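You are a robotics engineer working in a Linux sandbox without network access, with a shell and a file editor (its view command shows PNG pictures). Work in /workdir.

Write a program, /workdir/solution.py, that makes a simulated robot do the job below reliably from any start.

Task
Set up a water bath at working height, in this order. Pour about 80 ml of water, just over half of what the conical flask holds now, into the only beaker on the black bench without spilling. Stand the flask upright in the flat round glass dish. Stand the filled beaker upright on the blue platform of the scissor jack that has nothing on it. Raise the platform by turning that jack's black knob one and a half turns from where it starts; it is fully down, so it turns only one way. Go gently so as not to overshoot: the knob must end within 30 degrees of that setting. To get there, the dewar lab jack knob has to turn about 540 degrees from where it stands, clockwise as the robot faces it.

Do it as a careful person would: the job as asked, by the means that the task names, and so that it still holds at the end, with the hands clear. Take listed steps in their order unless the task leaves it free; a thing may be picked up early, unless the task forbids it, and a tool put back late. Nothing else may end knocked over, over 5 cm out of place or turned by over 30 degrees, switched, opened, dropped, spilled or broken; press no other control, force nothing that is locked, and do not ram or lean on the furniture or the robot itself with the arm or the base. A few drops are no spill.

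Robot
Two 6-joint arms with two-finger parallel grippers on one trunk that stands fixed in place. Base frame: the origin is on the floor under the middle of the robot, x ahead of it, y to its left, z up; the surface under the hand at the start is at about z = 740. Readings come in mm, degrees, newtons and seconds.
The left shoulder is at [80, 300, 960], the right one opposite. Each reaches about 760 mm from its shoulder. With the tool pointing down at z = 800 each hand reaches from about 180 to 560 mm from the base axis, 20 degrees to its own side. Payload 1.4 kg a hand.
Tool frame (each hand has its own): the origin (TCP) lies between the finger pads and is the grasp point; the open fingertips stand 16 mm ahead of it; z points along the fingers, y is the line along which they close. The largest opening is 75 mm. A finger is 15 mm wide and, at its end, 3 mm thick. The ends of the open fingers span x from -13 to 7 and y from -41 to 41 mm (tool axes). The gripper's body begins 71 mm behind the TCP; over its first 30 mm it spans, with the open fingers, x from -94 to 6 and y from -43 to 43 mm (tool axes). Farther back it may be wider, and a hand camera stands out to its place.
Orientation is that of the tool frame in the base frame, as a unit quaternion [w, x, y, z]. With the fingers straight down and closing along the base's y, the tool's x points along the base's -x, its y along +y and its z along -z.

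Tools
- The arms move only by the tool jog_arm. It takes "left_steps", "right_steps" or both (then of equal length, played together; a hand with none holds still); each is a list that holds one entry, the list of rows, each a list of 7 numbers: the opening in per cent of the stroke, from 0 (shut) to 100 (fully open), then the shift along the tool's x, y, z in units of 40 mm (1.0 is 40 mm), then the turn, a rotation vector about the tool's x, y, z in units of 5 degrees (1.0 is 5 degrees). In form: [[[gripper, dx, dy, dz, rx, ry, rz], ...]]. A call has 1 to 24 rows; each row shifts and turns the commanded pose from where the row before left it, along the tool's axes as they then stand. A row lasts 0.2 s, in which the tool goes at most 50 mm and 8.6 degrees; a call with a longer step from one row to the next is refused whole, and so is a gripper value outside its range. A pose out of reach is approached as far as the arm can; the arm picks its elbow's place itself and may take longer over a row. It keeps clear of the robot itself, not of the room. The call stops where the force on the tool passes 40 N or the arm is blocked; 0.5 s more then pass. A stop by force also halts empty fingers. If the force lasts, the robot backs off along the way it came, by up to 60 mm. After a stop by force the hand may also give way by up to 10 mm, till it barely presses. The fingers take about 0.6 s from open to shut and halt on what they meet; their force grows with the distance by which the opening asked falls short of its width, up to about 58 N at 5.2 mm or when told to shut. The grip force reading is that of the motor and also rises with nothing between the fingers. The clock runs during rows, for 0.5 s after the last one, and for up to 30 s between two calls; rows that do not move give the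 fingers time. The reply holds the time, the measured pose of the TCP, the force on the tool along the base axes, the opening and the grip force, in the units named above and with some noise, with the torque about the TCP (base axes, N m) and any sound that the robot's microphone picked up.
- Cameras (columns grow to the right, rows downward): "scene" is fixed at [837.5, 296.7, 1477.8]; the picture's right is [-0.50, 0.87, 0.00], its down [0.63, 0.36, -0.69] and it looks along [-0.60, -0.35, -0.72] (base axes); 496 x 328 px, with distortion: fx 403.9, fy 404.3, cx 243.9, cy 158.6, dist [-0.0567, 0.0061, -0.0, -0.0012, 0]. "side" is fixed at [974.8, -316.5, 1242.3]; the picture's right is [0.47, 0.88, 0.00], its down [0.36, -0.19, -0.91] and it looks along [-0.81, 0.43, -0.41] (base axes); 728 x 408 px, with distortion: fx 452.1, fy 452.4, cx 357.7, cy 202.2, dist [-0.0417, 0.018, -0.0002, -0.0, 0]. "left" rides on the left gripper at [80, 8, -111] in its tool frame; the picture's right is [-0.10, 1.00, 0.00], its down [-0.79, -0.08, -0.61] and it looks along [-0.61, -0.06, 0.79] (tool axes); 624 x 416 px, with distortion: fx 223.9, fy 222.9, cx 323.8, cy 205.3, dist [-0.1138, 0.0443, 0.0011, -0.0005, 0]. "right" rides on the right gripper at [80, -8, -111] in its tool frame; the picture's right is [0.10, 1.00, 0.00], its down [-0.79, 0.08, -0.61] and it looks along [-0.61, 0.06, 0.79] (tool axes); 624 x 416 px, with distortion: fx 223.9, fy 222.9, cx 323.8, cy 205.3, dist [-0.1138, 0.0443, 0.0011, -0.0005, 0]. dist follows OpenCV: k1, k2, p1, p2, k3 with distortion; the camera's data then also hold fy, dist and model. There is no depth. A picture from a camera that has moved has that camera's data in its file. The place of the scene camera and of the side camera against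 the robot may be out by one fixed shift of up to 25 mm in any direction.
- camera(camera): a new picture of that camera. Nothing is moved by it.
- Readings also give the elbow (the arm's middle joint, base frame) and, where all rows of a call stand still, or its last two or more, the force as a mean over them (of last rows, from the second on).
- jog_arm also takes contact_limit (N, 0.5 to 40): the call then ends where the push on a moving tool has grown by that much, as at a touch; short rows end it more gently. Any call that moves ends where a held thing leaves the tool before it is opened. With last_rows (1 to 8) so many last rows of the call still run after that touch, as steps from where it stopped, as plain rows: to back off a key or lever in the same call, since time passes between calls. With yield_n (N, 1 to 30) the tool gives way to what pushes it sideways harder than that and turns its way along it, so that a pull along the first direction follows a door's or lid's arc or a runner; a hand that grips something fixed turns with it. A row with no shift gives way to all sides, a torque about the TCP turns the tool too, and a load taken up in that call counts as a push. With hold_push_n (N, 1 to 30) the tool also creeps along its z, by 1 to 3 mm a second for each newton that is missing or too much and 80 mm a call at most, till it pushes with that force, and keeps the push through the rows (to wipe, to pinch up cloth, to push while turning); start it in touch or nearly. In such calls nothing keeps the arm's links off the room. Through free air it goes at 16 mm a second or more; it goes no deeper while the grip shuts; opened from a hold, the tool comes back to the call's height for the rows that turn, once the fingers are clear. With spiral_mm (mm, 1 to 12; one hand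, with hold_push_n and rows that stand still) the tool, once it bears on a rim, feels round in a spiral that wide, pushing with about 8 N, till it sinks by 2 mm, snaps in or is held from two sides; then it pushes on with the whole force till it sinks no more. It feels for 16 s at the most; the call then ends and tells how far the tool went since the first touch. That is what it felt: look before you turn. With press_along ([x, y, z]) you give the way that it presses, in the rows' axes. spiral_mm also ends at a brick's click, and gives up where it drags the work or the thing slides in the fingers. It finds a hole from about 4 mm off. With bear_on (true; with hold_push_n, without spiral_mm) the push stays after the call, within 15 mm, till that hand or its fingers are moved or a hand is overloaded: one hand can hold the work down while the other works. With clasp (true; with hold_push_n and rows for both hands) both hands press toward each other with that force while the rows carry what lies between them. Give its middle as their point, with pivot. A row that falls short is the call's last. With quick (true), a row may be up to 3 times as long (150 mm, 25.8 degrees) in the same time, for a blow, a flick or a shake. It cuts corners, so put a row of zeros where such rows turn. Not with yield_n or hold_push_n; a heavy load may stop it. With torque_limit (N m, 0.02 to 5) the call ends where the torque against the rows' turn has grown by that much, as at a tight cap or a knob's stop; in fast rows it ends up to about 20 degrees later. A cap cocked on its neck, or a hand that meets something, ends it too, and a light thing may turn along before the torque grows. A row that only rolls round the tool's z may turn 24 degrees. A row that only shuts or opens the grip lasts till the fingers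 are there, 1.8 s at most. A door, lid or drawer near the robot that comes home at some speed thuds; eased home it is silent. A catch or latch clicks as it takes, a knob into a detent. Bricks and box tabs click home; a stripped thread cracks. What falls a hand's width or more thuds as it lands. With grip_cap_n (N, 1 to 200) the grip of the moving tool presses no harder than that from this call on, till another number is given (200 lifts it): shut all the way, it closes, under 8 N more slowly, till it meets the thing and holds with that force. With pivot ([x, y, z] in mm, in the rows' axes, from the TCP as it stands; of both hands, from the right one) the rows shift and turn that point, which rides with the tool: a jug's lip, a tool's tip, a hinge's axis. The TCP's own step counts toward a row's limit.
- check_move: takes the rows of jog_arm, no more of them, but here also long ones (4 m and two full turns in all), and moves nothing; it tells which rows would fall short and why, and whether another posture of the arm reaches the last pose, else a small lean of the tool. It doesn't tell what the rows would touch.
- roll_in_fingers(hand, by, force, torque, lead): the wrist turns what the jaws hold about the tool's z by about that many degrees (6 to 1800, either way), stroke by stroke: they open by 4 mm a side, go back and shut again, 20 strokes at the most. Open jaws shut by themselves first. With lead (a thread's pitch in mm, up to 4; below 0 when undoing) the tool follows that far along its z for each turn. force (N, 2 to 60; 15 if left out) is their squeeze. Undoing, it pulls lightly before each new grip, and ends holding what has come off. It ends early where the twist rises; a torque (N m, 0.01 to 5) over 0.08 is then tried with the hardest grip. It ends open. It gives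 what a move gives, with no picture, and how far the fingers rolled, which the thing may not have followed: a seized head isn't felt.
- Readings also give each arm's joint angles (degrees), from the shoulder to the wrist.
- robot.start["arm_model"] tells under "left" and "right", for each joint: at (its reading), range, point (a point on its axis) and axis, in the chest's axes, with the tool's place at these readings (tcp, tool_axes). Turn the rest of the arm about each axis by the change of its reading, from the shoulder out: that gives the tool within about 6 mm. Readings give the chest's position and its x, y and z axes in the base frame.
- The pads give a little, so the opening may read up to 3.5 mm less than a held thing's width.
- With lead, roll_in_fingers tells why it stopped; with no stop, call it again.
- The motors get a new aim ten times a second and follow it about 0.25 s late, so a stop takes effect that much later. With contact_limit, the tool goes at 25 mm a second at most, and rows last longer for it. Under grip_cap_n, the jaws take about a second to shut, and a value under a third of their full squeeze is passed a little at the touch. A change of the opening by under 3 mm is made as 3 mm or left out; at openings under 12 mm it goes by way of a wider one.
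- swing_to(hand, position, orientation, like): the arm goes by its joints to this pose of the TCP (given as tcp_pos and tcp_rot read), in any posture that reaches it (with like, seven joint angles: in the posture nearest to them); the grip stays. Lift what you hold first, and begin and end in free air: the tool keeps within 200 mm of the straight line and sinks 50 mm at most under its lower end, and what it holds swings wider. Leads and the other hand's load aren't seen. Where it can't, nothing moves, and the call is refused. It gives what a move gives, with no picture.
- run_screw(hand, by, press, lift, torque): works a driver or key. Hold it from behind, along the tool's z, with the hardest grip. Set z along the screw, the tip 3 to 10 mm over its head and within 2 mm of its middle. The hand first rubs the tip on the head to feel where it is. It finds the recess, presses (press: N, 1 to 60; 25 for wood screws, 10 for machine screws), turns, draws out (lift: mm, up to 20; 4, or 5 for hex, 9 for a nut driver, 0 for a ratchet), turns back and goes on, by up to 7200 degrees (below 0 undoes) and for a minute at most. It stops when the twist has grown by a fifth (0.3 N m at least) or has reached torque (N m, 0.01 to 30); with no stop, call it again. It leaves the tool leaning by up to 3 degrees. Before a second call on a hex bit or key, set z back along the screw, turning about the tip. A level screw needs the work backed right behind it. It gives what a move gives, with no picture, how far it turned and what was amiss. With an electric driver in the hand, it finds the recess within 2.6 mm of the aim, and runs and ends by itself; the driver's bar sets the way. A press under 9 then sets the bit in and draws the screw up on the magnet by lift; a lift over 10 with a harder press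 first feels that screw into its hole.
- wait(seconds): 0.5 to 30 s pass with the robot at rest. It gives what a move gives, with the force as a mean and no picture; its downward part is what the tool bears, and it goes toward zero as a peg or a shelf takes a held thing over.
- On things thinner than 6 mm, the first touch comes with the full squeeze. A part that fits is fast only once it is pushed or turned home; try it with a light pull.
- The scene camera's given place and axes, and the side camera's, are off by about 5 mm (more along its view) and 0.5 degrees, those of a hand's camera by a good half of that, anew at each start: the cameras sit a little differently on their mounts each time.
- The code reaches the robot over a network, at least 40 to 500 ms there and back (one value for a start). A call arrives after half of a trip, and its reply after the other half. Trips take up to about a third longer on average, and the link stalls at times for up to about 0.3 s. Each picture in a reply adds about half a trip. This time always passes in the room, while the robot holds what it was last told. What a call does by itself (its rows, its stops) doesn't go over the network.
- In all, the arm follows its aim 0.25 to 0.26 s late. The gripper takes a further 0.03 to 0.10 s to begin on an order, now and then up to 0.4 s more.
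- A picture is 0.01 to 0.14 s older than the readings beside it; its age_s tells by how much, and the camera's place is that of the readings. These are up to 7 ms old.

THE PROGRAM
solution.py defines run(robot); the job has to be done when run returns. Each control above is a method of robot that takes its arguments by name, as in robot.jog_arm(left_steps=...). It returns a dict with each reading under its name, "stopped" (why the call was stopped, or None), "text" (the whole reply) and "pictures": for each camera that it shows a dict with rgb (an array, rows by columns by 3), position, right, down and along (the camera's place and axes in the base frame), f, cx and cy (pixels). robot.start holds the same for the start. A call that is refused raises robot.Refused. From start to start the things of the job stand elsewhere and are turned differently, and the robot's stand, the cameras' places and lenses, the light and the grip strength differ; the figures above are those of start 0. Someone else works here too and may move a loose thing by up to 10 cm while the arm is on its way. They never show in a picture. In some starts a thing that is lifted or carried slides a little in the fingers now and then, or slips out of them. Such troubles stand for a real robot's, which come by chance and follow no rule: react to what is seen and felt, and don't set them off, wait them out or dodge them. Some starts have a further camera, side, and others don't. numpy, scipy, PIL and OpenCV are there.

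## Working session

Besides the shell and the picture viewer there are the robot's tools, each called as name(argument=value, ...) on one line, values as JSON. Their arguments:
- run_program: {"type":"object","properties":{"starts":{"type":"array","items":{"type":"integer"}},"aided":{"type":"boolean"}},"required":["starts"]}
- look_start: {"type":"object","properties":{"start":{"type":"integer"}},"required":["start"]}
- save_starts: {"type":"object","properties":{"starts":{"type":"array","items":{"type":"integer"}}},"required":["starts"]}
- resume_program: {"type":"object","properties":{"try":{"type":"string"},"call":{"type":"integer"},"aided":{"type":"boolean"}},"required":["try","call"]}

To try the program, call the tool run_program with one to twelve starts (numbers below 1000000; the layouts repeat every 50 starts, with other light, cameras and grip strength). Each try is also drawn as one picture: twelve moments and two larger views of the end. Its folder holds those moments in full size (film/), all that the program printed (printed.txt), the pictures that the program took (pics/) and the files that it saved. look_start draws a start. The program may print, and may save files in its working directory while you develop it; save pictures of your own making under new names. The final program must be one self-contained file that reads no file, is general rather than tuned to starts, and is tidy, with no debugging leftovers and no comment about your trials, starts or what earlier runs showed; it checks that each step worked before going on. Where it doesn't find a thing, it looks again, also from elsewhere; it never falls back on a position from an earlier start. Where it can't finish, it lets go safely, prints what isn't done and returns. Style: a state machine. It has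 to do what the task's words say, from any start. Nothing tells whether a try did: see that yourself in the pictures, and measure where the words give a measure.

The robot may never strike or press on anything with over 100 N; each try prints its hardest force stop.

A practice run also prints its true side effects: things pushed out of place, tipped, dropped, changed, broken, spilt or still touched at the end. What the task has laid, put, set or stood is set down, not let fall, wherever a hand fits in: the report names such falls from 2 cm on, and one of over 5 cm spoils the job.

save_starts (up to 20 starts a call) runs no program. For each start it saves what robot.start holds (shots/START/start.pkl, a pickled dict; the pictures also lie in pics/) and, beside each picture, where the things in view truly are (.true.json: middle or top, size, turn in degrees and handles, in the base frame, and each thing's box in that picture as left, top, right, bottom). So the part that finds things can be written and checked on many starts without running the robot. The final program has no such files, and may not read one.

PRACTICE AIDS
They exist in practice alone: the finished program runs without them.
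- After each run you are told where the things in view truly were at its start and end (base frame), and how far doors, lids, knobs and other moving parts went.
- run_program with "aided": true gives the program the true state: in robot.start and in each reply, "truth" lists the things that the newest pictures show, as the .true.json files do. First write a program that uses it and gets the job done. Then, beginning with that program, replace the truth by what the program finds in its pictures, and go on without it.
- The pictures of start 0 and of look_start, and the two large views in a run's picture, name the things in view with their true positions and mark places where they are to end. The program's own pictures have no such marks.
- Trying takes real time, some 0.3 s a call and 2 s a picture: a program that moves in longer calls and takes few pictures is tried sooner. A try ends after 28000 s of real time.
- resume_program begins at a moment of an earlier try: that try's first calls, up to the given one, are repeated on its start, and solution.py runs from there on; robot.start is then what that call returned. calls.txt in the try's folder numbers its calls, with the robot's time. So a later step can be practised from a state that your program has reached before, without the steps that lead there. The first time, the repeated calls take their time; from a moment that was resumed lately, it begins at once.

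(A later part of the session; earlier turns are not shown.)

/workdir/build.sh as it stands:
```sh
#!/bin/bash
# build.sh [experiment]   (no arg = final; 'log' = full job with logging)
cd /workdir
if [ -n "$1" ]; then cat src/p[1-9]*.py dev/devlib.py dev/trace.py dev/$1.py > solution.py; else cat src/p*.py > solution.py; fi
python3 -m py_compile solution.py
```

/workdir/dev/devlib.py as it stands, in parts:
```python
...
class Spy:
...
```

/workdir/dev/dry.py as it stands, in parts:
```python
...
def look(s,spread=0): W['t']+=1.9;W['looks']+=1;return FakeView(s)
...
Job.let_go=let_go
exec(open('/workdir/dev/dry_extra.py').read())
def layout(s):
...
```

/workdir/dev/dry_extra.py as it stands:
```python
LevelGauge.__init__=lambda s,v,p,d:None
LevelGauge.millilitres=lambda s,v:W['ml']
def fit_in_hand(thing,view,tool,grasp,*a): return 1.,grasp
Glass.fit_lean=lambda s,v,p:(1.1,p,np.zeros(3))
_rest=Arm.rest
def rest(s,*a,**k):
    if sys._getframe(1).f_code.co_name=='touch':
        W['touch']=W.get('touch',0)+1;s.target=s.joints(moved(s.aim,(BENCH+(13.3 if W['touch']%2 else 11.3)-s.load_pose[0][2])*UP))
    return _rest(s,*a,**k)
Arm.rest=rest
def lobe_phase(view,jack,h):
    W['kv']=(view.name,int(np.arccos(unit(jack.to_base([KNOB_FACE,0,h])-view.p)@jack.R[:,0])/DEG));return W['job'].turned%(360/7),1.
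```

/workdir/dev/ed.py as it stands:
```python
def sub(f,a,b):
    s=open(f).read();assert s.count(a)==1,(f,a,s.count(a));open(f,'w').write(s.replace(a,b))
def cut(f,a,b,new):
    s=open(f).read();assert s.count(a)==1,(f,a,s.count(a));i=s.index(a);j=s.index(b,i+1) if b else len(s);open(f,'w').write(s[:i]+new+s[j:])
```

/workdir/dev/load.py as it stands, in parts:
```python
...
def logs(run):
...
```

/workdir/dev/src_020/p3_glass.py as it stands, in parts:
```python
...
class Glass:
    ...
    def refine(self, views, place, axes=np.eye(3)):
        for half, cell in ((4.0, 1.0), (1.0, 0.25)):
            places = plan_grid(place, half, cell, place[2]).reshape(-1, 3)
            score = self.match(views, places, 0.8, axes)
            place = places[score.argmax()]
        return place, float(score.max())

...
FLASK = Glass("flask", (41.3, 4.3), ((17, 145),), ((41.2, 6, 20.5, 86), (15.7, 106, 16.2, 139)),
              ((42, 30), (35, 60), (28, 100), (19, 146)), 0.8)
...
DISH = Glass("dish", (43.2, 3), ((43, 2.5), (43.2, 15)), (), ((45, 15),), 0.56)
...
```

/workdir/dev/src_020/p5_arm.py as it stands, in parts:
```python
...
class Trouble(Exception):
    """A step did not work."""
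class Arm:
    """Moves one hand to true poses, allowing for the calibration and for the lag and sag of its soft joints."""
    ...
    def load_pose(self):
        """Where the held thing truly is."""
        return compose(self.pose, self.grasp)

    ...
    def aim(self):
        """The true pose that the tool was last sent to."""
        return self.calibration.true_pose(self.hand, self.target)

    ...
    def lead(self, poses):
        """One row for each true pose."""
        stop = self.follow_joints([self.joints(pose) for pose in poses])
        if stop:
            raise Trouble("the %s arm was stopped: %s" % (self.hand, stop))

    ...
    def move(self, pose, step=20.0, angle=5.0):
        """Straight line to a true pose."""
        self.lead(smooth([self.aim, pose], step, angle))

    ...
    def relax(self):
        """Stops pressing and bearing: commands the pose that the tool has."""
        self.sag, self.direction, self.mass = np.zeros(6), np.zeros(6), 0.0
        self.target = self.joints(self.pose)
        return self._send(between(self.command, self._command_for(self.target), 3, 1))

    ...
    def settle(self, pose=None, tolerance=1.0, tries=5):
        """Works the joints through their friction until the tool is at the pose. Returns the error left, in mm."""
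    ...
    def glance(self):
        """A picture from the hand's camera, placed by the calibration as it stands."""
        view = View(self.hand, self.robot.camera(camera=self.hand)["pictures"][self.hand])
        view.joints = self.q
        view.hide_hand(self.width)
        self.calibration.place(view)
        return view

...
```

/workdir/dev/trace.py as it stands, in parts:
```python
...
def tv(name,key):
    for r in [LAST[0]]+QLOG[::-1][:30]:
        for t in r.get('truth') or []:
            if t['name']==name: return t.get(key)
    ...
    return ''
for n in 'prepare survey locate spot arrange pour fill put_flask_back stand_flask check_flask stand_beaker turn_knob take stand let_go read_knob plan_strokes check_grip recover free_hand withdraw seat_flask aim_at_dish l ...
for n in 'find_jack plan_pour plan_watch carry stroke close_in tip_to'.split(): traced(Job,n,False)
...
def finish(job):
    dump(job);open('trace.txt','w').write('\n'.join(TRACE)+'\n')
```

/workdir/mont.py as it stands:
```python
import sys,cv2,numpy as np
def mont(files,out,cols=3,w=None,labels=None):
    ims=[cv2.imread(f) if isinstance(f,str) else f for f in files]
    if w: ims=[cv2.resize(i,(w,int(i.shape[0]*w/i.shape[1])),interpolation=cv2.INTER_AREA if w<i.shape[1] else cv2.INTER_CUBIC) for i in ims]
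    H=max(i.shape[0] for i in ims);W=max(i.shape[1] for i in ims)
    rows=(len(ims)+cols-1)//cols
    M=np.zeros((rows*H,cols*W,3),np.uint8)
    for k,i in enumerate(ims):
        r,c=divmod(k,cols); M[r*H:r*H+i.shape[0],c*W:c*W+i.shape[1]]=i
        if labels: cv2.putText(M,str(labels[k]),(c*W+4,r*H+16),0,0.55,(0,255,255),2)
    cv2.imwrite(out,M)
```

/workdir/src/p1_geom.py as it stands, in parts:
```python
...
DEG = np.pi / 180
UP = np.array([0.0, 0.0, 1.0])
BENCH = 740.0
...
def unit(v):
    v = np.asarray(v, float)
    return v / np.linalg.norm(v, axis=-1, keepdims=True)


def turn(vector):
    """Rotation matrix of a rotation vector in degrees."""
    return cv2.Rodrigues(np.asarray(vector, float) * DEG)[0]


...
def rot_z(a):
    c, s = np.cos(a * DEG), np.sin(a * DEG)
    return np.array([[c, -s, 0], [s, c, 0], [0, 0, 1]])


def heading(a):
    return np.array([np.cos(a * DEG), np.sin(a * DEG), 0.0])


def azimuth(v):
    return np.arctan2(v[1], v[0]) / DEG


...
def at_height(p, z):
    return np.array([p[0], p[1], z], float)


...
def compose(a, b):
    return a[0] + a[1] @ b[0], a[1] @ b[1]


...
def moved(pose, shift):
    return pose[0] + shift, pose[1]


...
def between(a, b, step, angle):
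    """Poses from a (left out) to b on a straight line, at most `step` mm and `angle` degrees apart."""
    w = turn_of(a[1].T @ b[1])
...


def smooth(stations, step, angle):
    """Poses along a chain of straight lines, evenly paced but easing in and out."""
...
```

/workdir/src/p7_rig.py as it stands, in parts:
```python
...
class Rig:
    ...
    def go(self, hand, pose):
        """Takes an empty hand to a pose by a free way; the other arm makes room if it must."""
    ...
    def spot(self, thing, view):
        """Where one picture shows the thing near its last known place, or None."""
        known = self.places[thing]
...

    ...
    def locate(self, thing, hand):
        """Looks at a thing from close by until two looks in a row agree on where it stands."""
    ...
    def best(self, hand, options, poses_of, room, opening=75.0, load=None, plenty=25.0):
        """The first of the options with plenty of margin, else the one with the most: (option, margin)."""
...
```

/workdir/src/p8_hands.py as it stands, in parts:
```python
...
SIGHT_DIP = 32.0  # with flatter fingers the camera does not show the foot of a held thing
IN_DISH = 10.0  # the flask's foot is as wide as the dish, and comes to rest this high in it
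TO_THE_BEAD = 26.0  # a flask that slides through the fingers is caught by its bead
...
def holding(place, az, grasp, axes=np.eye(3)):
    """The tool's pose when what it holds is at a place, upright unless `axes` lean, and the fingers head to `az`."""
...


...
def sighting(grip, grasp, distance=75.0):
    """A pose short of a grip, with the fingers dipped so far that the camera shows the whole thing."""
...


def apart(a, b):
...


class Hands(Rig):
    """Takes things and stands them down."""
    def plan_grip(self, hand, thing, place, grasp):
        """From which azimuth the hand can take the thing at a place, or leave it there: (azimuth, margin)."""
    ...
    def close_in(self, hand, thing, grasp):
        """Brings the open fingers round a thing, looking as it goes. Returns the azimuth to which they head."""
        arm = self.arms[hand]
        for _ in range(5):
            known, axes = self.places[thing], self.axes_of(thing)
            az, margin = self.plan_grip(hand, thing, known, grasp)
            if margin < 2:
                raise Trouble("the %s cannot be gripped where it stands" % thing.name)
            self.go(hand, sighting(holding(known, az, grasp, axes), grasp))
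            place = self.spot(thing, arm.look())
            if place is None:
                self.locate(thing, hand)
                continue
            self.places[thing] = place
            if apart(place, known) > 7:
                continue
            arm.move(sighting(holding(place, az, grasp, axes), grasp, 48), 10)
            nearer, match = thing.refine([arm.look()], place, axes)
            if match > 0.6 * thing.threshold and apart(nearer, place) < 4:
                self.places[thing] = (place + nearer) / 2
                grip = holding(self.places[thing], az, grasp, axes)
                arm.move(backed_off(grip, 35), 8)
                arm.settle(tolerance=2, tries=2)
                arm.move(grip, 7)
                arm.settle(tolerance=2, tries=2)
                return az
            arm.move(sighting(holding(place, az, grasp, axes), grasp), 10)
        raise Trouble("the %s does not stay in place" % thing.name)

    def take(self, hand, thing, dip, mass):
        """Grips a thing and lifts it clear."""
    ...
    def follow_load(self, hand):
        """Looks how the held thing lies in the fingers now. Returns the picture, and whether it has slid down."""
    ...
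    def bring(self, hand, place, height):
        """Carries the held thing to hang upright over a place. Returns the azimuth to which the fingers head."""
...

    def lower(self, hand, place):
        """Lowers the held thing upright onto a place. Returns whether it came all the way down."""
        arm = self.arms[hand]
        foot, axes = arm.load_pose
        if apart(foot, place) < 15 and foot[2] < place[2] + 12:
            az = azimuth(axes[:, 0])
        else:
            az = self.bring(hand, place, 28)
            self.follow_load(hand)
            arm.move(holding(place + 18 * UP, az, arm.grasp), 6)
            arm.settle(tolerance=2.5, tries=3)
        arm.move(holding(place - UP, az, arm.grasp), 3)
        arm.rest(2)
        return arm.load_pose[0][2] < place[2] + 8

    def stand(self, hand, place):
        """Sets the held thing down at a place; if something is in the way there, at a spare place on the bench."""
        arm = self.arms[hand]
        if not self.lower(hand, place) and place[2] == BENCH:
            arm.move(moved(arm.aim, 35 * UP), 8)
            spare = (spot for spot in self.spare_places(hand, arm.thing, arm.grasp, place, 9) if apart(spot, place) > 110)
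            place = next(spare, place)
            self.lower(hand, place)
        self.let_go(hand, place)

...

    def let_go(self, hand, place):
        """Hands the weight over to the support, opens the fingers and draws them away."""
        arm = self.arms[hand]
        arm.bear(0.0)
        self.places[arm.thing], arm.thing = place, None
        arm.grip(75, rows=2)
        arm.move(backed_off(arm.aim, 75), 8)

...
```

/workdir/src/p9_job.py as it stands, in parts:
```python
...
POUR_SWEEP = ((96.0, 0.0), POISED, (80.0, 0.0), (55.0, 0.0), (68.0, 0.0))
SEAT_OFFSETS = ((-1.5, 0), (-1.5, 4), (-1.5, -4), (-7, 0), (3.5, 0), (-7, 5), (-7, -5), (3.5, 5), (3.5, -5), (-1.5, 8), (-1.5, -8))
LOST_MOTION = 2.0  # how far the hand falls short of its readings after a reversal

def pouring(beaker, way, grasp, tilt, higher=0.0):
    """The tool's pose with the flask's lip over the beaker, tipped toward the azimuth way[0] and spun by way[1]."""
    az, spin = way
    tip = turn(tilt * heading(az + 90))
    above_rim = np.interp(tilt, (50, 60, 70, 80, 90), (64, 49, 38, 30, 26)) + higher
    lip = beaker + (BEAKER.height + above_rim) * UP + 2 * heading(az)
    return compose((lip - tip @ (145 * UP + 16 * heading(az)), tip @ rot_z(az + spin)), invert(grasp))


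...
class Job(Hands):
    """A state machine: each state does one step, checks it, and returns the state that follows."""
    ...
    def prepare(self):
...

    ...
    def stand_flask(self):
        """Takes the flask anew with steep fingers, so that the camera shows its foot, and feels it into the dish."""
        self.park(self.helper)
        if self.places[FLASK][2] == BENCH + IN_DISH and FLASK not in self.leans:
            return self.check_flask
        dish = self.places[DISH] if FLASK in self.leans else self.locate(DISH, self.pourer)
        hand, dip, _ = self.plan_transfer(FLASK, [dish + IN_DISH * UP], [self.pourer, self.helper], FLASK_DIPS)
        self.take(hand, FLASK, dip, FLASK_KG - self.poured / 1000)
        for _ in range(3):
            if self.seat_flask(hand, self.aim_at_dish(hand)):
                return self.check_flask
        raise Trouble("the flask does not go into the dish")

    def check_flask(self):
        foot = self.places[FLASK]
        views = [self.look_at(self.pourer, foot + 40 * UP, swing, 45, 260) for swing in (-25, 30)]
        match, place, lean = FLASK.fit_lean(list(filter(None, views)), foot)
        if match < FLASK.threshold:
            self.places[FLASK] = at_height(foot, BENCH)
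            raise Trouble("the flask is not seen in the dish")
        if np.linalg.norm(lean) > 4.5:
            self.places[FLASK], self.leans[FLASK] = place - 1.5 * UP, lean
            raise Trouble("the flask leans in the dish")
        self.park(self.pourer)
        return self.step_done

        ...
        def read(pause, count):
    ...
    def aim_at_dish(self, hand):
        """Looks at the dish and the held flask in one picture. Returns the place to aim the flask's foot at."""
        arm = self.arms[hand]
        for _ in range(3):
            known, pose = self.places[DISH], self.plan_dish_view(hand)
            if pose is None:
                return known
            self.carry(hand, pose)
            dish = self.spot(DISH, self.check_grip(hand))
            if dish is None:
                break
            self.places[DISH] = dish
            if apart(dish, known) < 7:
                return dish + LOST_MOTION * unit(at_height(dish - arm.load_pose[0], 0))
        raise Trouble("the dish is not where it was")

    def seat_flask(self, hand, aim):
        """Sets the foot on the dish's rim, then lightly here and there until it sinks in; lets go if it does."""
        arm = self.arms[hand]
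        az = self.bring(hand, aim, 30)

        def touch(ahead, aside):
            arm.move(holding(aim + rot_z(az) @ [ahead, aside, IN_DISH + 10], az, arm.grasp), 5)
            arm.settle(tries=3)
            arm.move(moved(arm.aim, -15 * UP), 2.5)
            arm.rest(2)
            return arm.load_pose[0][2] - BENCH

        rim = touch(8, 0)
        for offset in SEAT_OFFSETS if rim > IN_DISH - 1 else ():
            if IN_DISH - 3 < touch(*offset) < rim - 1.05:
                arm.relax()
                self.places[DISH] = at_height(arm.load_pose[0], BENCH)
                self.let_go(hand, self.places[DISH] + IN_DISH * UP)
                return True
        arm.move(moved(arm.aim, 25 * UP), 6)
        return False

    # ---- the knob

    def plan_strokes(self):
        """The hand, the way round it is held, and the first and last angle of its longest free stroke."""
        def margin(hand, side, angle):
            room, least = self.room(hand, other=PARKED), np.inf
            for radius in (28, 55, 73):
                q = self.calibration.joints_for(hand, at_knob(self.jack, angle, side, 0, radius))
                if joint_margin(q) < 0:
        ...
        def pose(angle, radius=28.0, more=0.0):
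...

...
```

View /workdir/v/s.png

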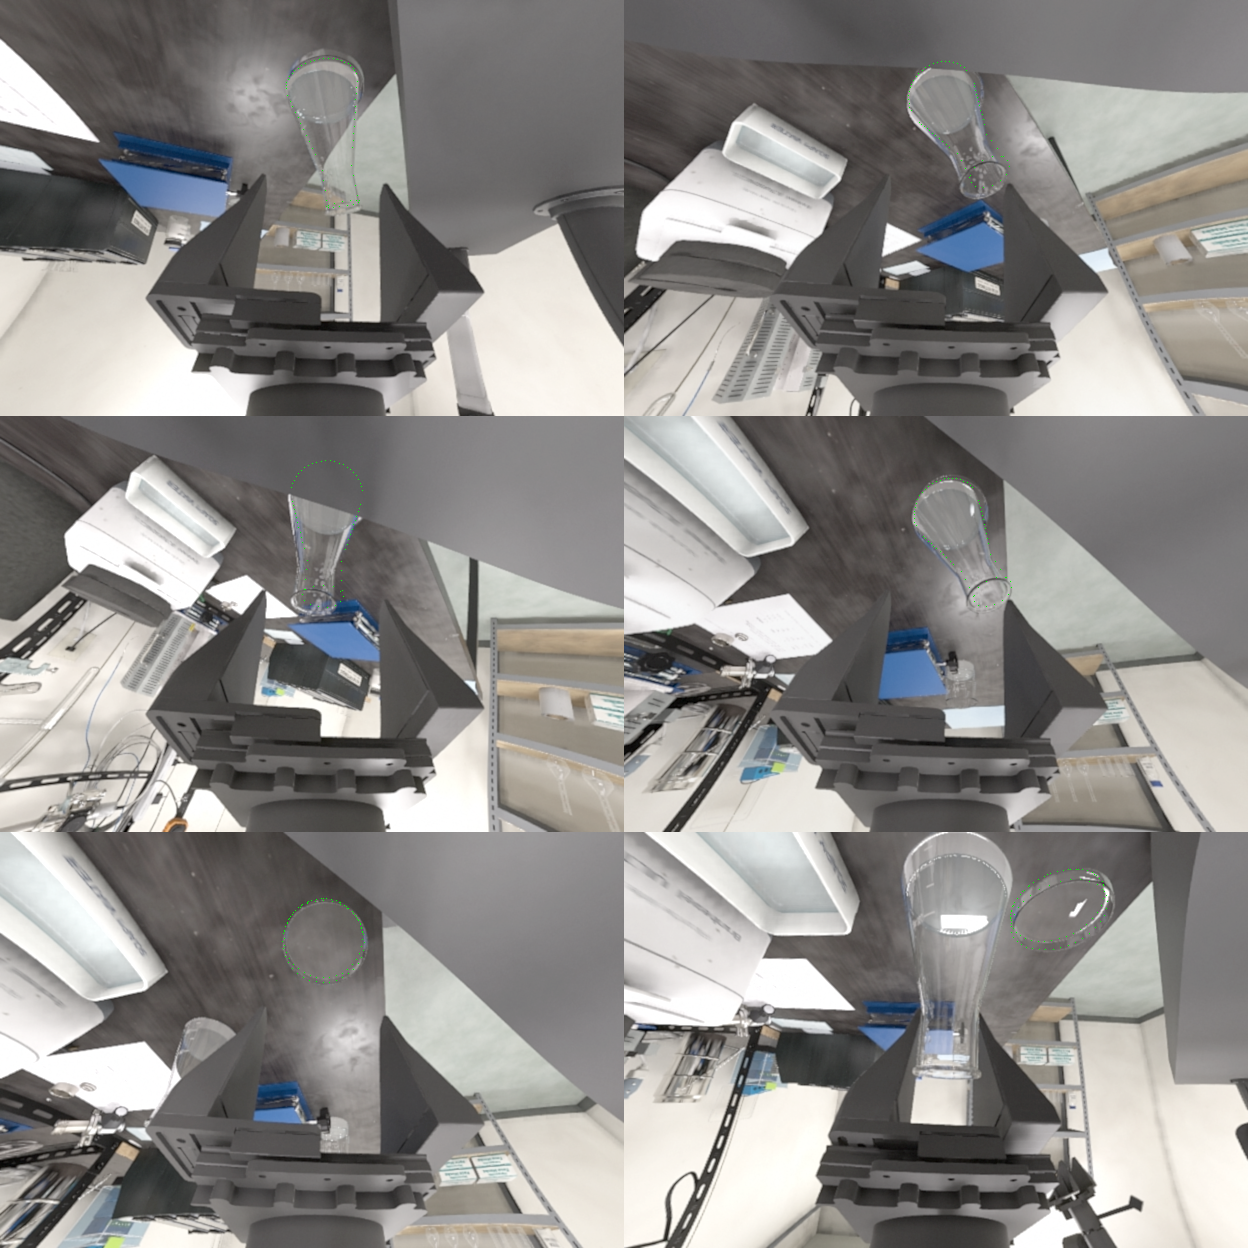

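```bash
cd /workdir && cat dev/e6.py; cat > /tmp/e.py <<'EOF'
exec(open('/workdir/dev/ed.py').read())
f='/workdir/src/p8_hands.py'
cut(f,'''            place = self.spot(thing, arm.look())
            if place is None:''','''                grip = holding(self.places[thing]''','''            place = self.spot(thing, arm.look())
            hidden = place is None
            place = self.places[thing] = self.locate(thing, hand) if hidden else place
            if np.linalg.norm(place - known) > 7:
                continue
            if hidden:
                self.go(hand, sighting(holding(place, az, grasp, axes), grasp))
            arm.move(sighting(holding(place, az, grasp, axes), grasp, 48), 10)
            nearer, match = (place, 1.0) if hidden else thing.refine([arm.look()], place, axes)
            if match > 0.6 * thing.threshold and apart(nearer, place) < 4:
                self.places[thing] = (place + nearer) / 2
''')
cut(f,"    def lower(self, hand, place):","    def stand(self",'''    def touch_down(self, hand, place, az):
        """Lowers the held thing toward a place in small steps. Returns the height at which it stops following, or None."""
        arm = self.arms[hand]
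        arm.move(holding(place + 6 * UP, az, arm.grasp), 3)
        for _ in range(8):
            before = arm.load_pose[0][2]
            arm.lead(between(arm.aim, moved(arm.aim, -3 * UP), 1.6, 1))
            if before - arm.load_pose[0][2] < 1.2 and arm.pose[0][2] > arm.aim[0][2] + 2:
                return arm.load_pose[0][2]
        return None

    def lower(self, hand, place):
        """Lowers the held thing upright onto a place. Returns whether it came all the way down."""
        arm = self.arms[hand]
        foot, axes = arm.load_pose
        if apart(foot, place) < 15 and foot[2] < place[2] + 12:
            az = azimuth(axes[:, 0])
        else:
            az = self.bring(hand, place, 28)
            self.follow_load(hand)
            arm.move(holding(place + 18 * UP, az, arm.grasp), 6)
            arm.settle(tolerance=2.5, tries=3)
        self.touch_down(hand, place, az)
        return arm.load_pose[0][2] < place[2] + 11

''')
cut(f,'''    def let_go(self, hand, place):''','''        self.places[arm.thing], arm.thing = place''','''    def let_go(self, hand, place):
        """Hands the weight over to the support, opens the fingers and draws them away."""
        arm = self.arms[hand]
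        arm.relax()
''')
sub(f,"IN_DISH = 10.0  # the flask's foot is as wide as the dish, and comes to rest this high in it","ON_RIM, IN_DISH = 13.5, 10.0  # the flask's foot is as wide as the dish, and sinks into it only this little")
f='/workdir/src/p9_job.py'
cut(f,"SEAT_OFFSETS = ","\n\ndef pouring",'''HOOKING = ((-14, 20, 18), (-14, 8, 18), (10, 8, 18), (11.5, 4, 9), (12.5, 0.5, 0))  # the foot's travel, height, tilt
''')
sub(f,"                return dish + LOST_MOTION * unit(at_height(dish - arm.load_pose[0], 0))","                return dish")
cut(f,"    def seat_flask(self","    # ---- the knob",'''    def seat_flask(self, hand, dish):
        """Dips the foot's leading edge into the dish, draws the dish along until the two are centred, and rights it."""
        arm = self.arms[hand]
        az = self.bring(hand, dish, 32)
        rim = self.touch_down(hand, dish + ON_RIM * UP, az)
        if rim is None:
            raise Trouble("the flask finds no rim")
        room = self.room(hand, [DISH])

        def poses_of(way):
            return [holding(at_height(dish + travel * heading(way), rim + height), az, arm.grasp, turn(tilt * heading(way + 90)))
                    for travel, height, tilt in HOOKING]

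        ways = [az + a for a in (0, 45, -45, 90, -90, 135, -135, 180)]
        gaps = room.gaps(np.array([(*(dish + 15 * heading(way) + 8 * UP), DISH.radius) for way in ways]), False)
        way = self.best(hand, [way for way, gap in zip(ways, gaps) if gap > min(5, gaps.max() - 1)], poses_of, room, arm.width, plenty=12)[0]
        if way is None:
            raise Trouble("there is no room to tilt the flask into the dish")
        above, dipped, *onward = poses_of(way)
        arm.lead(smooth([arm.aim, holding(at_height(dish, rim + 18), az, arm.grasp), above], 6, 2.5))
        arm.move(dipped, 3)
        arm.settle(tolerance=2.5, tries=2)
        arm.lead(smooth([arm.aim, *onward], 2.5, 1.2))
        arm.move(moved(arm.aim, -6 * UP), 1.5)
        self.places[DISH] = at_height(arm.load_pose[0], BENCH)
        self.let_go(hand, self.places[DISH] + IN_DISH * UP)

''')
cut(f,'''        for _ in range(3):
            if self.seat_flask''','''    def check_flask''','''        self.seat_flask(hand, self.aim_at_dish(hand))
        return self.check_flask

''')
EOF
python3 /tmp/e.py; grep -n "touch" dev/dry_extra.py
```

```text
def run(robot):
    job=JOB[0]=Job(Spy(robot))
    try:
        job.prepare();h=job.pourer;arm=job.arms[h];job.locate(DISH,h)
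        def T():
            arm.glance();return np.array(tv('conical flask','centre')),np.array(tv('petri dish','centre'))
        job.take(h,FLASK,55,.26)
        for rep in range(3):
            job.carry(h,job.plan_dish_view(h));d=job.spot(DISH,job.check_grip(h))
            if d is None: print('no dish');continue
            dish=job.places[DISH]=d
            az=job.bring(h,dish,30)
            for e in ((8,0),(0,0),(0,4.5),(-4,-2),(0,-8),(4,-2),(-7,3))[:7 if rep<2 else 2]:
                aim=dish+rot_z(az)@[*e,0]
                arm.move(holding(aim+20*UP,az,arm.grasp),5);arm.settle(tries=3);f0,d0=T();h0=arm.load_pose[0]-aim
                arm.move(moved(arm.aim,-15*UP),2.5);arm.rest(2);f,d=T();p,R=arm.load_pose
                print(rep,e,'hover true',((f0-d0)@rot_z(az)).round(),'enc',(h0@rot_z(az)).round(1),'| pressed',((f-d)@rot_z(az)).round(),'H %.1f'%(p[2]-BENCH),'encxy',((p-aim)@rot_z(az))[:2].round(1),'lean %.1f/%d'%(np.arccos(R[2,2])/DEG,tv('conical flask','tilt')),'dish',((d-d0)@rot_z(az))[:2].round(),'Fz',arm.force[2])
            arm.move(moved(arm.aim,25*UP),5)
        job.stand(h,arm.taken_from)
    except Exception as e: print(repr(e))
    finally: finish(job)
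7:    if sys._getframe(1).f_code.co_name=='touch':
8:        W['touch']=W.get('touch',0)+1;s.target=s.joints(moved(s.aim,(BENCH+(13.3 if W['touch']%2 else 11.3)-s.load_pose[0][2])*UP))
```

```bash
cd /workdir && cat > dev/e8.py <<'EOF'
def run(robot):
    job=JOB[0]=Job(Spy(robot))
    try:
        job.prepare();h=job.pourer;arm=job.arms[h];job.locate(DISH,h)
        def T():
            return np.array(tv('conical flask','centre')),np.array(tv('petri dish','centre')),tv('conical flask','tilt')
        for e in ((0,0),(0,7),(-7,0),(6,-6),(-5,-8)):
            job.take(h,FLASK,55,.26)
            d=job.aim_at_dish(h);d0=T()[1];az=job.plan_grip(h,FLASK,d+IN_DISH*UP,arm.grasp)[0];t0=LAST[0]['time_s']
            job.seat_flask(h,d+rot_z(az)@[*e,0])
            arm.glance();f,d1,tilt=T()
            print(e,'t',t0,'flask-dish',((f-d1)@rot_z(az)).round(),'tilt',tilt,'dish moved',((d1-d0)@rot_z(az))[:2].round(),flush=True)
            try: job.check_flask()
            except Trouble as x: print(x)
    except Exception as e: print(repr(e))
    finally: finish(job)
EOF
cat > /tmp/e.py <<'EOF'
exec(open('/workdir/dev/ed.py').read())
cut('/workdir/dev/dry_extra.py',"_rest=Arm.rest","def lobe_phase",'''def touch_down(s,hand,place,az):
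    a=s.arms[hand];a.move(holding(place,az,a.grasp),3);return place[2]
Hands.touch_down=touch_down
''')
sub('/workdir/dev/trace.py',"aim_at_dish lower","aim_at_dish touch_down lower")
EOF
python3 /tmp/e.py; for a in "0 0" "5 1"; do OMP_NUM_THREADS=1 python3 dev/dry.py 'range(50)' $a | cut -c1-300 | sed 's/moved.*//'; done; ./build.sh e8
```

```text
ok 50 of 50 
31 ok t=593 cpu=4 looks=61 ml=78 moves=2 {'joint': (1, 'turn_knob<dry<turn_knob'), 'body': (-1, 'turn_knob<dry<turn_knob b17 [-164. -173.  863.]'), 'arms': (28, 'tip_to<fill<pour')} [('beaker', [-88.0, 248.0]), ('left', 28)]
ok 50 of 50 
```

run_program(starts=[27,31,2], aided=true)

```text
start 27: the program ran to its end; ended at 215 s after 128 calls; force stops 0; side effects: none; picture: runs/023_start27/film.png
truly, at the start (base frame, mm): conical flask middle [442.0, -248.0, 812.0], turned -51.0 degrees; lab beaker middle [621.0, 216.0, 787.0], turned -76.0 degrees; petri dish middle [225.0, -190.0, 747.0], turned 148.0 degrees; dewar lab jack top top [587.0, -92.0, 796.0], turned -135.0 degrees; dewar lab jack knob middle [518.0, -23.0, 768.0], turned to -0.0 degrees (shut 0.0, open 5040.0); soapy water tray middle [338.0, -409.0, 761.0], turned -135.0 degrees; ultrasonic cleaner start key middle [538.0, -457.0, 815.0], slid to -0.0 (shut 0.0, open 2.0); foam pad middle [480.0, -528.0, 882.0]; slit foam collar middle [480.0, -532.0, 907.0]; ultrasonic cleaner lid middle [471.0, -536.0, 867.0], turned to -0.0 degrees (shut 0.0, open 100.0); ultrasonic cleaner middle [479.0, -541.0, 802.0], turned -136.0 degrees; spare lead plug middle [584.0, -453.0, 748.0], turned -135.0 degrees; dewar lab jack platform middle [587.0, -92.0, 793.0], slid to -0.0 (shut 0.0, open 126.0); dewar lab jack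 upper outer arm middle [609.0, -114.0, 779.0], turned to -0.0 degrees (shut -2.0, open 62.0); dewar lab jack upper inner arm middle [565.0, -70.0, 779.0], turned to -0.0 degrees (shut -2.0, open 62.0); dewar lab jack lower outer arm middle [618.0, -123.0, 764.0], turned to -0.0 degrees (shut -2.0, open 62.0)
truly, at the end (base frame, mm): conical flask middle [231.0, -195.0, 823.0], turned -72.0 degrees; lab beaker middle [621.0, 216.0, 787.0], turned -76.0 degrees; petri dish middle [235.0, -192.0, 747.0], turned 148.0 degrees; dewar lab jack top top [587.0, -92.0, 796.0], turned -135.0 degrees; dewar lab jack knob middle [518.0, -23.0, 768.0], turned to -0.0 degrees (shut 0.0, open 5040.0); lab thermometer middle [42.0, -325.0, 745.0], turned -135.0 degrees; marker pen middle [57.0, -410.0, 749.0], turned -135.0 degrees; soapy water tray middle [338.0, -409.0, 761.0], turned -135.0 degrees; measuring jug middle [205.0, -629.0, 812.0], turned -115.0 degrees; dewar lab jack upper inner arm middle [565.0, -70.0, 779.0], turned to -0.0 degrees (shut -2.0, open 62.0); dewar lab jack lower inner arm middle [556.0, -61.0, 764.0], turned to -0.0 degrees (shut -2.0, open 62.0); foam pad middle [480.0, -528.0, 882.0]; slit foam collar middle [480.0, -532.0, 907.0]; ultrasonic cleaner lid middle [471.0, -536.0, 867.0], turned to -0.0 degrees (shut 0.0, open 100.0); dewar lab jack platform middle [587.0, -92.0, 793.0], slid to -0.0 (shut 0.0, open 126.0)
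truly, parts that move: dewar lab jack knob turns from 0 (shut) to 5040 (open) degrees: -0 at the start, -0 to -0 on the way, -0 at the end; ultrasonic cleaner start key slides from 0 (shut) to 2 (open) mm: -0 at the start, -0 to -0 on the way, -0 at the end; ultrasonic cleaner lid turns from 0 (shut) to 100 (open) degrees: -0 at the start, -0 to -0 on the way, -0 at the end; dewar lab jack platform slides from 0 (shut) to 126 (open) mm: -0 at the start, -0 to -0 on the way, -0 at the end; dewar lab jack upper outer arm turns from -2 (shut) to 62 (open) degrees: -0 at the start, -0 to -0 on the way, -0 at the end; dewar lab jack upper inner arm turns from -2 (shut) to 62 (open) degrees: -0 at the start, -0 to -0 on the way, -0 at the end; dewar lab jack lower outer arm turns from -2 (shut) to 62 (open) degrees: -0 at the start, -0 to -0 on the way, -0 at the end; dewar lab jack lower inner arm turns from -2 (shut) to 62 (open) degrees: -0 at the start, -0 to -0 on the way, -0 at the end
(0, 0) t 90.7 flask-dish [-0.  1. 77.] tilt 0 dish moved [ 7. -3.]
(0, 7) t 164.2 flask-dish [-4. -3. 76.] tilt 11 dish moved [3. 1.]
the flask leans in the dish
Trouble('the right arm was stopped on its way')

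start 31: the program ran to its end; ended at 203 s after 118 calls; force stops 0; side effects: none; picture: runs/023_start31/film.png
truly, at the start (base frame, mm): conical flask middle [419.0, -253.0, 812.0], turned 15.0 degrees; lab beaker middle [590.0, 184.0, 787.0], turned 108.0 degrees; petri dish middle [221.0, -98.0, 747.0], turned 16.0 degrees; dewar lab jack top top [516.0, -92.0, 796.0], turned -135.0 degrees; dewar lab jack knob middle [448.0, -23.0, 768.0], turned to -0.0 degrees (shut 0.0, open 5040.0); soapy water tray middle [267.0, -409.0, 761.0], turned -135.0 degrees; ultrasonic cleaner start key middle [467.0, -457.0, 815.0], slid to -0.0 (shut 0.0, open 2.0); foam pad middle [409.0, -528.0, 882.0]; slit foam collar middle [409.0, -532.0, 907.0]; ultrasonic cleaner lid middle [400.0, -536.0, 867.0], turned to -0.0 degrees (shut 0.0, open 100.0); ultrasonic cleaner middle [408.0, -541.0, 802.0], turned -136.0 degrees; spare lead plug middle [513.0, -453.0, 748.0], turned -135.0 degrees; dewar lab jack platform middle [516.0, -92.0, 793.0], slid to -0.0 (shut 0.0, open 126.0); dewar lab jack upper outer arm middle [539.0, -114.0, 779.0], turned to -0.0 degrees (shut -2.0, open 62.0); dewar lab jack upper inner arm middle [494.0, -70.0, 779.0], turned to -0.0 degrees (shut -2.0, open 62.0); dewar lab jack lower outer arm middle [547.0, -123.0, 764.0], turned to -0.0 degrees (shut -2.0, open 62.0)
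truly, at the end (base frame, mm): conical flask middle [230.0, -90.0, 823.0], turned 33.0 degrees; lab beaker middle [590.0, 184.0, 787.0], turned 108.0 degrees; petri dish middle [232.0, -86.0, 747.0], turned 7.0 degrees; dewar lab jack top top [516.0, -92.0, 796.0], turned -135.0 degrees; dewar lab jack knob middle [448.0, -23.0, 768.0], turned to -0.0 degrees (shut 0.0, open 5040.0); dewar lab jack upper inner arm middle [494.0, -70.0, 779.0], turned to -0.0 degrees (shut -2.0, open 62.0); dewar lab jack lower inner arm middle [485.0, -61.0, 764.0], turned to -0.0 degrees (shut -2.0, open 62.0); dewar lab jack platform middle [516.0, -92.0, 793.0], slid to -0.0 (shut 0.0, open 126.0); dewar lab jack middle [516.0, -92.0, 748.0], turned -135.0 degrees; dewar lab jack upper outer arm middle [539.0, -114.0, 779.0], turned to -0.0 degrees (shut -2.0, open 62.0); soapy water tray middle [267.0, -409.0, 761.0], turned -135.0 degrees; dewar lab jack lower outer arm middle [547.0, -123.0, 764.0], turned to -0.0 degrees (shut -2.0, open 62.0)
truly, parts that move: dewar lab jack knob turns from 0 (shut) to 5040 (open) degrees: -0 at the start, -0 to -0 on the way, -0 at the end; ultrasonic cleaner start key slides from 0 (shut) to 2 (open) mm: -0 at the start, -0 to -0 on the way, -0 at the end; ultrasonic cleaner lid turns from 0 (shut) to 100 (open) degrees: -0 at the start, -0 to -0 on the way, -0 at the end; dewar lab jack platform slides from 0 (shut) to 126 (open) mm: -0 at the start, -0 to -0 on the way, -0 at the end; dewar lab jack upper outer arm turns from -2 (shut) to 62 (open) degrees: -0 at the start, -0 to -0 on the way, -0 at the end; dewar lab jack upper inner arm turns from -2 (shut) to 62 (open) degrees: -0 at the start, -0 to -0 on the way, -0 at the end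; dewar lab jack lower outer arm turns from -2 (shut) to 62 (open) degrees: -0 at the start, -0 to -0 on the way, -0 at the end; dewar lab jack lower inner arm turns from -2 (shut) to 62 (open) degrees: -0 at the start, -0 to -0 on the way, -0 at the end
(0, 0) t 93.7 flask-dish [-1.  3. 77.] tilt 4 dish moved [10. -1.]
(0, 7) t 163.3 flask-dish [-4. -2. 76.] tilt 13 dish moved [6. 4.]
the flask leans in the dish
Trouble('the right arm has no free way')

start 2: the program ran to its end; ended at 474 s after 258 calls; force stops 0; side effects: none; picture: runs/023_start2/film.png
truly, at the start (base frame, mm): conical flask middle [608.0, -241.0, 812.0], turned 26.0 degrees; lab beaker middle [411.0, 176.0, 787.0], turned 62.0 degrees; petri dish middle [446.0, -226.0, 747.0], turned -30.0 degrees; dewar lab jack top top [580.0, 0.0, 796.0], turned -90.0 degrees; dewar lab jack knob middle [483.0, 0.0, 768.0], turned to -0.0 degrees (shut 0.0, open 5040.0); wiping cloth middle [457.0, 478.0, 741.0], its own corners [[334.0, 604.0, 741.0], [330.0, 365.0, 741.0], [571.0, 358.0, 741.0], [576.0, 597.0, 741.0]], 100% lying open; lid middle [640.0, 360.0, 829.0], turned -90.0 degrees; silica sand jar middle [640.0, 360.0, 786.0], turned -90.0 degrees; soapy water tray middle [628.0, -400.0, 761.0], turned -90.0 degrees; lid middle [640.0, 440.0, 829.0], turned -90.0 degrees; lab thermometer middle [360.0, -550.0, 745.0], turned -90.0 degrees; silica gel jar middle [640.0, 440.0, 786.0], turned -90.0 degrees; marker pen middle [430.0, -600.0, 749.0], turned -90.0 degrees; dewar lab jack thrust collar middle [490.0, 0.0, 768.0], slid to -0.0 (shut -2.0, open 70.0); front organiser lid middle [747.0, 277.0, 896.0], turned to -0.0 degrees (shut 0.0, open 100.0); dewar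 lab jack lower inner arm middle [536.0, 0.0, 764.0], turned to -0.0 degrees (shut -2.0, open 62.0)
truly, at the end (base frame, mm): conical flask middle [470.0, -222.0, 824.0], turned 28.0 degrees; lab beaker middle [411.0, 176.0, 787.0], turned 62.0 degrees; petri dish middle [472.0, -224.0, 747.0], turned -27.0 degrees; dewar lab jack top top [580.0, 0.0, 796.0], turned -90.0 degrees; dewar lab jack knob middle [483.0, 0.0, 768.0], turned to -0.0 degrees (shut 0.0, open 5040.0); dewar lab jack thrust collar middle [490.0, 0.0, 768.0], slid to -0.0 (shut -2.0, open 70.0); dewar lab jack upper inner arm middle [548.0, 0.0, 779.0], turned to -0.0 degrees (shut -2.0, open 62.0); dewar lab jack lower inner arm middle [536.0, 0.0, 764.0], turned to -0.0 degrees (shut -2.0, open 62.0); dewar lab jack platform middle [580.0, 0.0, 793.0], slid to -0.0 (shut 0.0, open 126.0); dewar lab jack upper outer arm middle [612.0, 0.0, 779.0], turned to -0.0 degrees (shut -2.0, open 62.0); dewar lab jack middle [580.0, 0.0, 748.0], turned -90.0 degrees; soapy water tray middle [628.0, -400.0, 761.0], turned -90.0 degrees; dewar lab jack lower outer arm middle [624.0, 0.0, 764.0], turned to -0.0 degrees (shut -2.0, open 62.0); lid middle [640.0, 360.0, 829.0], turned -90.0 degrees; lid middle [640.0, 440.0, 829.0], turned -90.0 degrees; wiping cloth middle [457.0, 478.0, 741.0], its own corners [[334.0, 604.0, 741.0], [330.0, 365.0, 741.0], [571.0, 358.0, 741.0], [576.0, 597.0, 741.0]], 100% lying open
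truly, parts that move: dewar lab jack knob turns from 0 (shut) to 5040 (open) degrees: -0 at the start, -0 to -0 on the way, -0 at the end; dewar lab jack thrust collar slides from -2 (shut) to 70 (open) mm: -0 at the start, -0 to -0 on the way, -0 at the end; front organiser lid turns from 0 (shut) to 100 (open) degrees: -0 at the start, -0 to -0 on the way, -0 at the end; dewar lab jack lower inner arm turns from -2 (shut) to 62 (open) degrees: -0 at the start, -0 to -0 on the way, -0 at the end; dewar lab jack upper inner arm turns from -2 (shut) to 62 (open) degrees: -0 at the start, -0 to -0 on the way, -0 at the end; dewar lab jack platform slides from 0 (shut) to 126 (open) mm: -0 at the start, -0 to -0 on the way, -0 at the end; dewar lab jack upper outer arm turns from -2 (shut) to 62 (open) degrees: -0 at the start, -0 to -0 on the way, -0 at the end; dewar lab jack lower outer arm turns from -2 (shut) to 62 (open) degrees: -0 at the start, -0 to -0 on the way, -0 at the end
(0, 0) t 110.5 flask-dish [ 0.  0. 77.] tilt 1 dish moved [17. -2.]
(0, 7) t 187.7 flask-dish [-4. -2. 76.] tilt 14 dish moved [2. 1.]
the flask leans in the dish
(-7, 0) t 267.1 flask-dish [-4.  2. 76.] tilt 9 dish moved [0. 0.]
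the flask leans in the dish
(6, -6) t 346.4 flask-dish [24. -9. 79.] tilt 0 dish moved [ 1. -0.]
(-5, -8) t 428.7 flask-dish [-2.  2. 77.] tilt 8 dish moved [ 5. -2.]
the flask leans in the dish
```

```bash
cd /workdir && cat > dev/q2.py <<'EOF'
exec(open('/workdir/dev/load.py').read())
D=logs(sys.argv[1]);t0,t1=map(float,sys.argv[2:4]);d0=None
for r in D['q']:
    if t0<=r['t']<=t1 and ('seat_flask' in r['tag']) and 'carry' not in r['tag']:
        T={t['name']:t for t in r['truth']};f,d=T['conical flask'],T['petri dish']
        if r['grasp'] is not None: p,R=compose(r['pose'],r['grasp']);a,_=compose(r['aim'],r['grasp']);az=azimuth(R[:,0])
        if d0 is None or r['t']-tl>15: d0=np.array(d['centre']);p0=p.copy();az0=az;print()
        tl=r['t'];Z=rot_z(az0);ft=np.array(f['centre'])-72.4*R[:,2]
        print('%.0f %-10s'%(r['t'],r['tag'].split('/')[-1]),'n%2d'%r['n'],'enc',((p-at_height(p0,BENCH))@Z).round(1),'lag',((p-a)@Z).round(1),'tilt %.0f/%d'%(np.arccos(R[2,2])/DEG,f['tilt']),'foot-dish',((ft-at_height(d['centre'],BENCH))@Z).round(),'dish',((d['centre']-d0)@Z)[:2].round(),d['tilt'],'Fz %.0f'%r['force'][2])
EOF
python3 dev/q2.py 023_start2 100 400
```

```text
117 touch_down n 8 enc [ 0.   0.  19.2] lag [-1.   0.5 -0.3] tilt 0/1 foot-dish [-1. -2. 20.] dish [0. 0.] 0 Fz -0
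119 touch_down n 2 enc [-0.1 -0.1 15.3] lag [-1.1  0.3 -1.2] tilt 0/1 foot-dish [-1. -2. 16.] dish [0. 0.] 0 Fz -0
120 touch_down n 2 enc [ 0.7  0.  12.7] lag [-0.3  0.5 -0.8] tilt 0/0 foot-dish [-1. -2. 14.] dish [0. 0.] 0 Fz 0
121 touch_down n 2 enc [ 2.   0.1 12.1] lag [1.  0.6 1.6] tilt 0/0 foot-dish [ 1. -2. 13.] dish [0. 0.] 0 Fz 1
122 touch_down n 2 enc [ 3.3 -0.  11.3] lag [2.2 0.4 3.8] tilt 0/0 foot-dish [ 1. -1. 13.] dish [ 1. -1.] 0 Fz 4
126 seat_flask n14 enc [-10.8  -0.5  31.1] lag [ 2.2  0.  -0.2] tilt 18/16 foot-dish [-11.  -1.  31.] dish [ 1. -1.] 0 Fz -3
129 seat_flask n 7 enc [-12.3  -0.2  18.9] lag [ 0.7  0.3 -0.4] tilt 18/16 foot-dish [-12.  -1.  19.] dish [ 1. -1.] 0 Fz -1
136 seat_flask n28 enc [15.3 -0.  12.4] lag [1.8 0.4 0.6] tilt 0/2 foot-dish [-1. -0. 12.] dish [16. -1.] 0 Fz -4
138 seat_flask n 7 enc [18.5  0.1 11.1] lag [4.9 0.5 5.3] tilt 1/1 foot-dish [ 1. -0. 12.] dish [17. -2.] 0 Fz 2
140 let_go     n 2 enc [17.7  0.3 10.9] lag [-0.7  0.2 -0.2] tilt 1/1 foot-dish [ 1. -0. 12.] dish [17. -2.] 0 Fz 0
141 let_go     n 2 enc [17.7  0.3 10.9] lag [-0.7  0.2 -0.2] tilt 1/1 foot-dish [ 1. -0. 12.] dish [17. -2.] 0 Fz -0
145 let_go     n13 enc [17.7  0.3 10.9] lag [-0.7  0.2 -0.2] tilt 1/1 foot-dish [ 1. -0. 12.] dish [17. -2.] 0 Fz -4

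194 touch_down n 8 enc [ 0.   0.  18.7] lag [ 0.4  1.5 -0.8] tilt 0/2 foot-dish [-3.  5. 22.] dish [0. 0.] 0 Fz -1
196 touch_down n 2 enc [ 0.3 -0.4 16.4] lag [ 0.6  1.1 -0.1] tilt 0/2 foot-dish [-3.  5. 19.] dish [0. 0.] 0 Fz -1
197 touch_down n 2 enc [-1.  -0.4 12.6] lag [-0.7  1.1 -0.9] tilt 0/2 foot-dish [-4.  5. 16.] dish [0. 0.] 0 Fz -0
198 touch_down n 2 enc [-0.3 -0.3 12.4] lag [0.1 1.1 1.9] tilt 0/2 foot-dish [-3.  5. 16.] dish [0. 0.] 0 Fz -0
200 touch_down n 2 enc [ 1.6 -0.2 12.1] lag [2.  1.3 4.6] tilt 0/3 foot-dish [-2.  5. 15.] dish [0. 0.] 0 Fz 1
203 seat_flask n14 enc [-12.4  -0.7  32.1] lag [1.9 0.7 0.1] tilt 18/16 foot-dish [-13.   4.  36.] dish [-1.  0.] 0 Fz -4
206 seat_flask n 7 enc [-12.1  -0.6  20. ] lag [ 2.2  0.8 -0.1] tilt 18/16 foot-dish [-13.   4.  24.] dish [-1.  0.] 0 Fz -1
213 seat_flask n28 enc [13.8 -0.3 12.3] lag [ 1.6  1.2 -0.2] tilt 0/2 foot-dish [ 8.  4. 14.] dish [2. 1.] 0 Fz -3
215 seat_flask n 7 enc [17.6 -0.2 11.2] lag [5.4 1.2 4.6] tilt 1/3 foot-dish [12.  5. 14.] dish [2. 1.] 0 Fz 2
217 let_go     n 2 enc [17.6  0.1 11.3] lag [-0.   0.4  0.1] tilt 1/3 foot-dish [12.  5. 15.] dish [2. 1.] 0 Fz -1
219 let_go     n 2 enc [17.6  0.1 11.3] lag [-0.   0.4  0.1] tilt 1/14 foot-dish [-3. -3. 11.] dish [2. 1.] 0 Fz -0
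222 let_go     n13 enc [17.6  0.1 11.3] lag [-0.   0.4  0.1] tilt 1/14 foot-dish [-3. -3. 11.] dish [2. 1.] 0 Fz 0

274 touch_down n 8 enc [ 0.   0.  19.4] lag [ 0.5  1.7 -0.1] tilt 0/3 foot-dish [-11.  -2.  25.] dish [0. 0.] 0 Fz -0
275 touch_down n 2 enc [-0.2 -0.1 15.6] lag [ 0.3  1.6 -0.9] tilt 0/3 foot-dish [-11.  -3.  21.] dish [0. 0.] 0 Fz -1
276 touch_down n 2 enc [-0.1 -0.3 12.4] lag [ 0.4  1.4 -1.1] tilt 0/3 foot-dish [-11.  -2.  18.] dish [0. 0.] 0 Fz -0
278 touch_down n 2 enc [ 0.  -0.1 10.5] lag [ 0.5  1.6 -0. ] tilt 0/3 foot-dish [-11.  -1.  16.] dish [0. 0.] 0 Fz 1
279 touch_down n 2 enc [ 1.5 -0.3 10.4] lag [2.  1.4 2.9] tilt 0/3 foot-dish [-10.  -2.  16.] dish [0. 0.] 0 Fz 3
283 seat_flask n14 enc [-12.7   0.5  30.1] lag [ 1.8  2.2 -0.3] tilt 18/15 foot-dish [-21.  -1.  37.] dish [0. 0.] 0 Fz -3
285 seat_flask n 7 enc [-12.6   0.3  18.7] lag [1.9 2.  0.3] tilt 18/15 foot-dish [-21.  -1.  26.] dish [0. 0.] 0 Fz -1
286 seat_flask n 2 enc [-18.1  -0.7  16. ] lag [-3.6  1.  -2.4] tilt 19/16 foot-dish [-27.  -0.  22.] dish [0. 0.] 0 Fz -2
288 seat_flask n 2 enc [-12.7  -2.9  16.7] lag [ 1.7 -1.2 -1.7] tilt 18/15 foot-dish [-22.  -2.  23.] dish [0. 0.] 0 Fz -3
295 seat_flask n28 enc [14. -5. 11.] lag [ 2.  -3.3  0.1] tilt 1/3 foot-dish [ 3. -4. 16.] dish [0. 0.] 0 Fz -3
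297 seat_flask n 7 enc [15.9 -4.7  9.1] lag [ 3.9 -3.   4.2] tilt 1/3 foot-dish [ 4. -4. 15.] dish [0. 0.] 0 Fz 1
299 let_go     n 4 enc [15.3 -3.1  8.7] lag [-0.6  1.6 -0.4] tilt 1/3 foot-dish [ 4. -4. 15.] dish [0. 0.] 0 Fz -0
300 let_go     n 2 enc [15.3 -3.1  8.7] lag [-0.6  1.6 -0.4] tilt 1/9 foot-dish [-3.  1. 11.] dish [0. 0.] 0 Fz -0
304 let_go     n13 enc [15.3 -3.1  8.7] lag [-0.6  1.6 -0.4] tilt 1/9 foot-dish [-3.  1. 11.] dish [0. 0.] 0 Fz 0

353 touch_down n 8 enc [ 0.   0.  18.9] lag [ 1.2  2.1 -0.6] tilt 0/1 foot-dish [ 5. -6. 23.] dish [0. 0.] 0 Fz -1
355 touch_down n 2 enc [-1.8  0.  16.2] lag [-0.5  2.1 -0.3] tilt 0/1 foot-dish [ 4. -7. 21.] dish [0. 0.] 0 Fz -0
356 touch_down n 2 enc [-0.5  0.1 12.7] lag [ 0.7  2.2 -0.8] tilt 0/1 foot-dish [ 5. -6. 17.] dish [0. 0.] 0 Fz -1
357 touch_down n 2 enc [-0.5  0.6 10.9] lag [0.8 2.7 0.4] tilt 0/1 foot-dish [ 5. -6. 15.] dish [0. 0.] 0 Fz -0
359 touch_down n 2 enc [ 1.1  0.2 10.6] lag [2.3 2.3 3.1] tilt 0/1 foot-dish [ 7. -6. 15.] dish [0. 0.] 0 Fz 2
362 seat_flask n14 enc [-12.7  -0.1  30.3] lag [ 2.5  2.1 -0.3] tilt 18/17 foot-dish [-6. -6. 36.] dish [0. 0.] 0 Fz -3
365 seat_flask n 7 enc [-13.7   0.1  18.6] lag [1.6 2.3 0. ] tilt 18/17 foot-dish [-7. -5. 24.] dish [0. 0.] 0 Fz -1
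366 seat_flask n 2 enc [-18.9  -0.9  16.4] lag [-3.7  1.3 -2.2] tilt 18/18 foot-dish [-11.  -4.  21.] dish [0. 0.] 0 Fz -3
367 seat_flask n 2 enc [-14.1  -3.2  19.5] lag [ 1.2 -1.   0.9] tilt 18/17 foot-dish [-7. -6. 24.] dish [0. 0.] 0 Fz -4
374 seat_flask n28 enc [14.1 -4.7 11.4] lag [ 2.9 -2.7  0.3] tilt 0/1 foot-dish [19. -9. 15.] dish [0. 0.] 0 Fz -3
377 seat_flask n 7 enc [17.7 -5.4 10.3] lag [ 6.5 -3.3  5.2] tilt 1/2 foot-dish [22. -8. 15.] dish [ 1. -0.] 0 Fz 2
378 let_go     n 3 enc [17.7 -3.7 10.3] lag [-0.   1.7 -0. ] tilt 1/2 foot-dish [23. -9. 15.] dish [ 1. -0.] 0 Fz -1
380 let_go     n 2 enc [17.7 -3.7 10.3] lag [-0.   1.7 -0. ] tilt 1/0 foot-dish [25. -9. 14.] dish [ 1. -0.] 0 Fz -0
384 let_go     n13 enc [17.7 -3.7 10.3] lag [-0.   1.7 -0. ] tilt 1/0 foot-dish [25. -9. 14.] dish [ 1. -0.] 0 Fz -1
```

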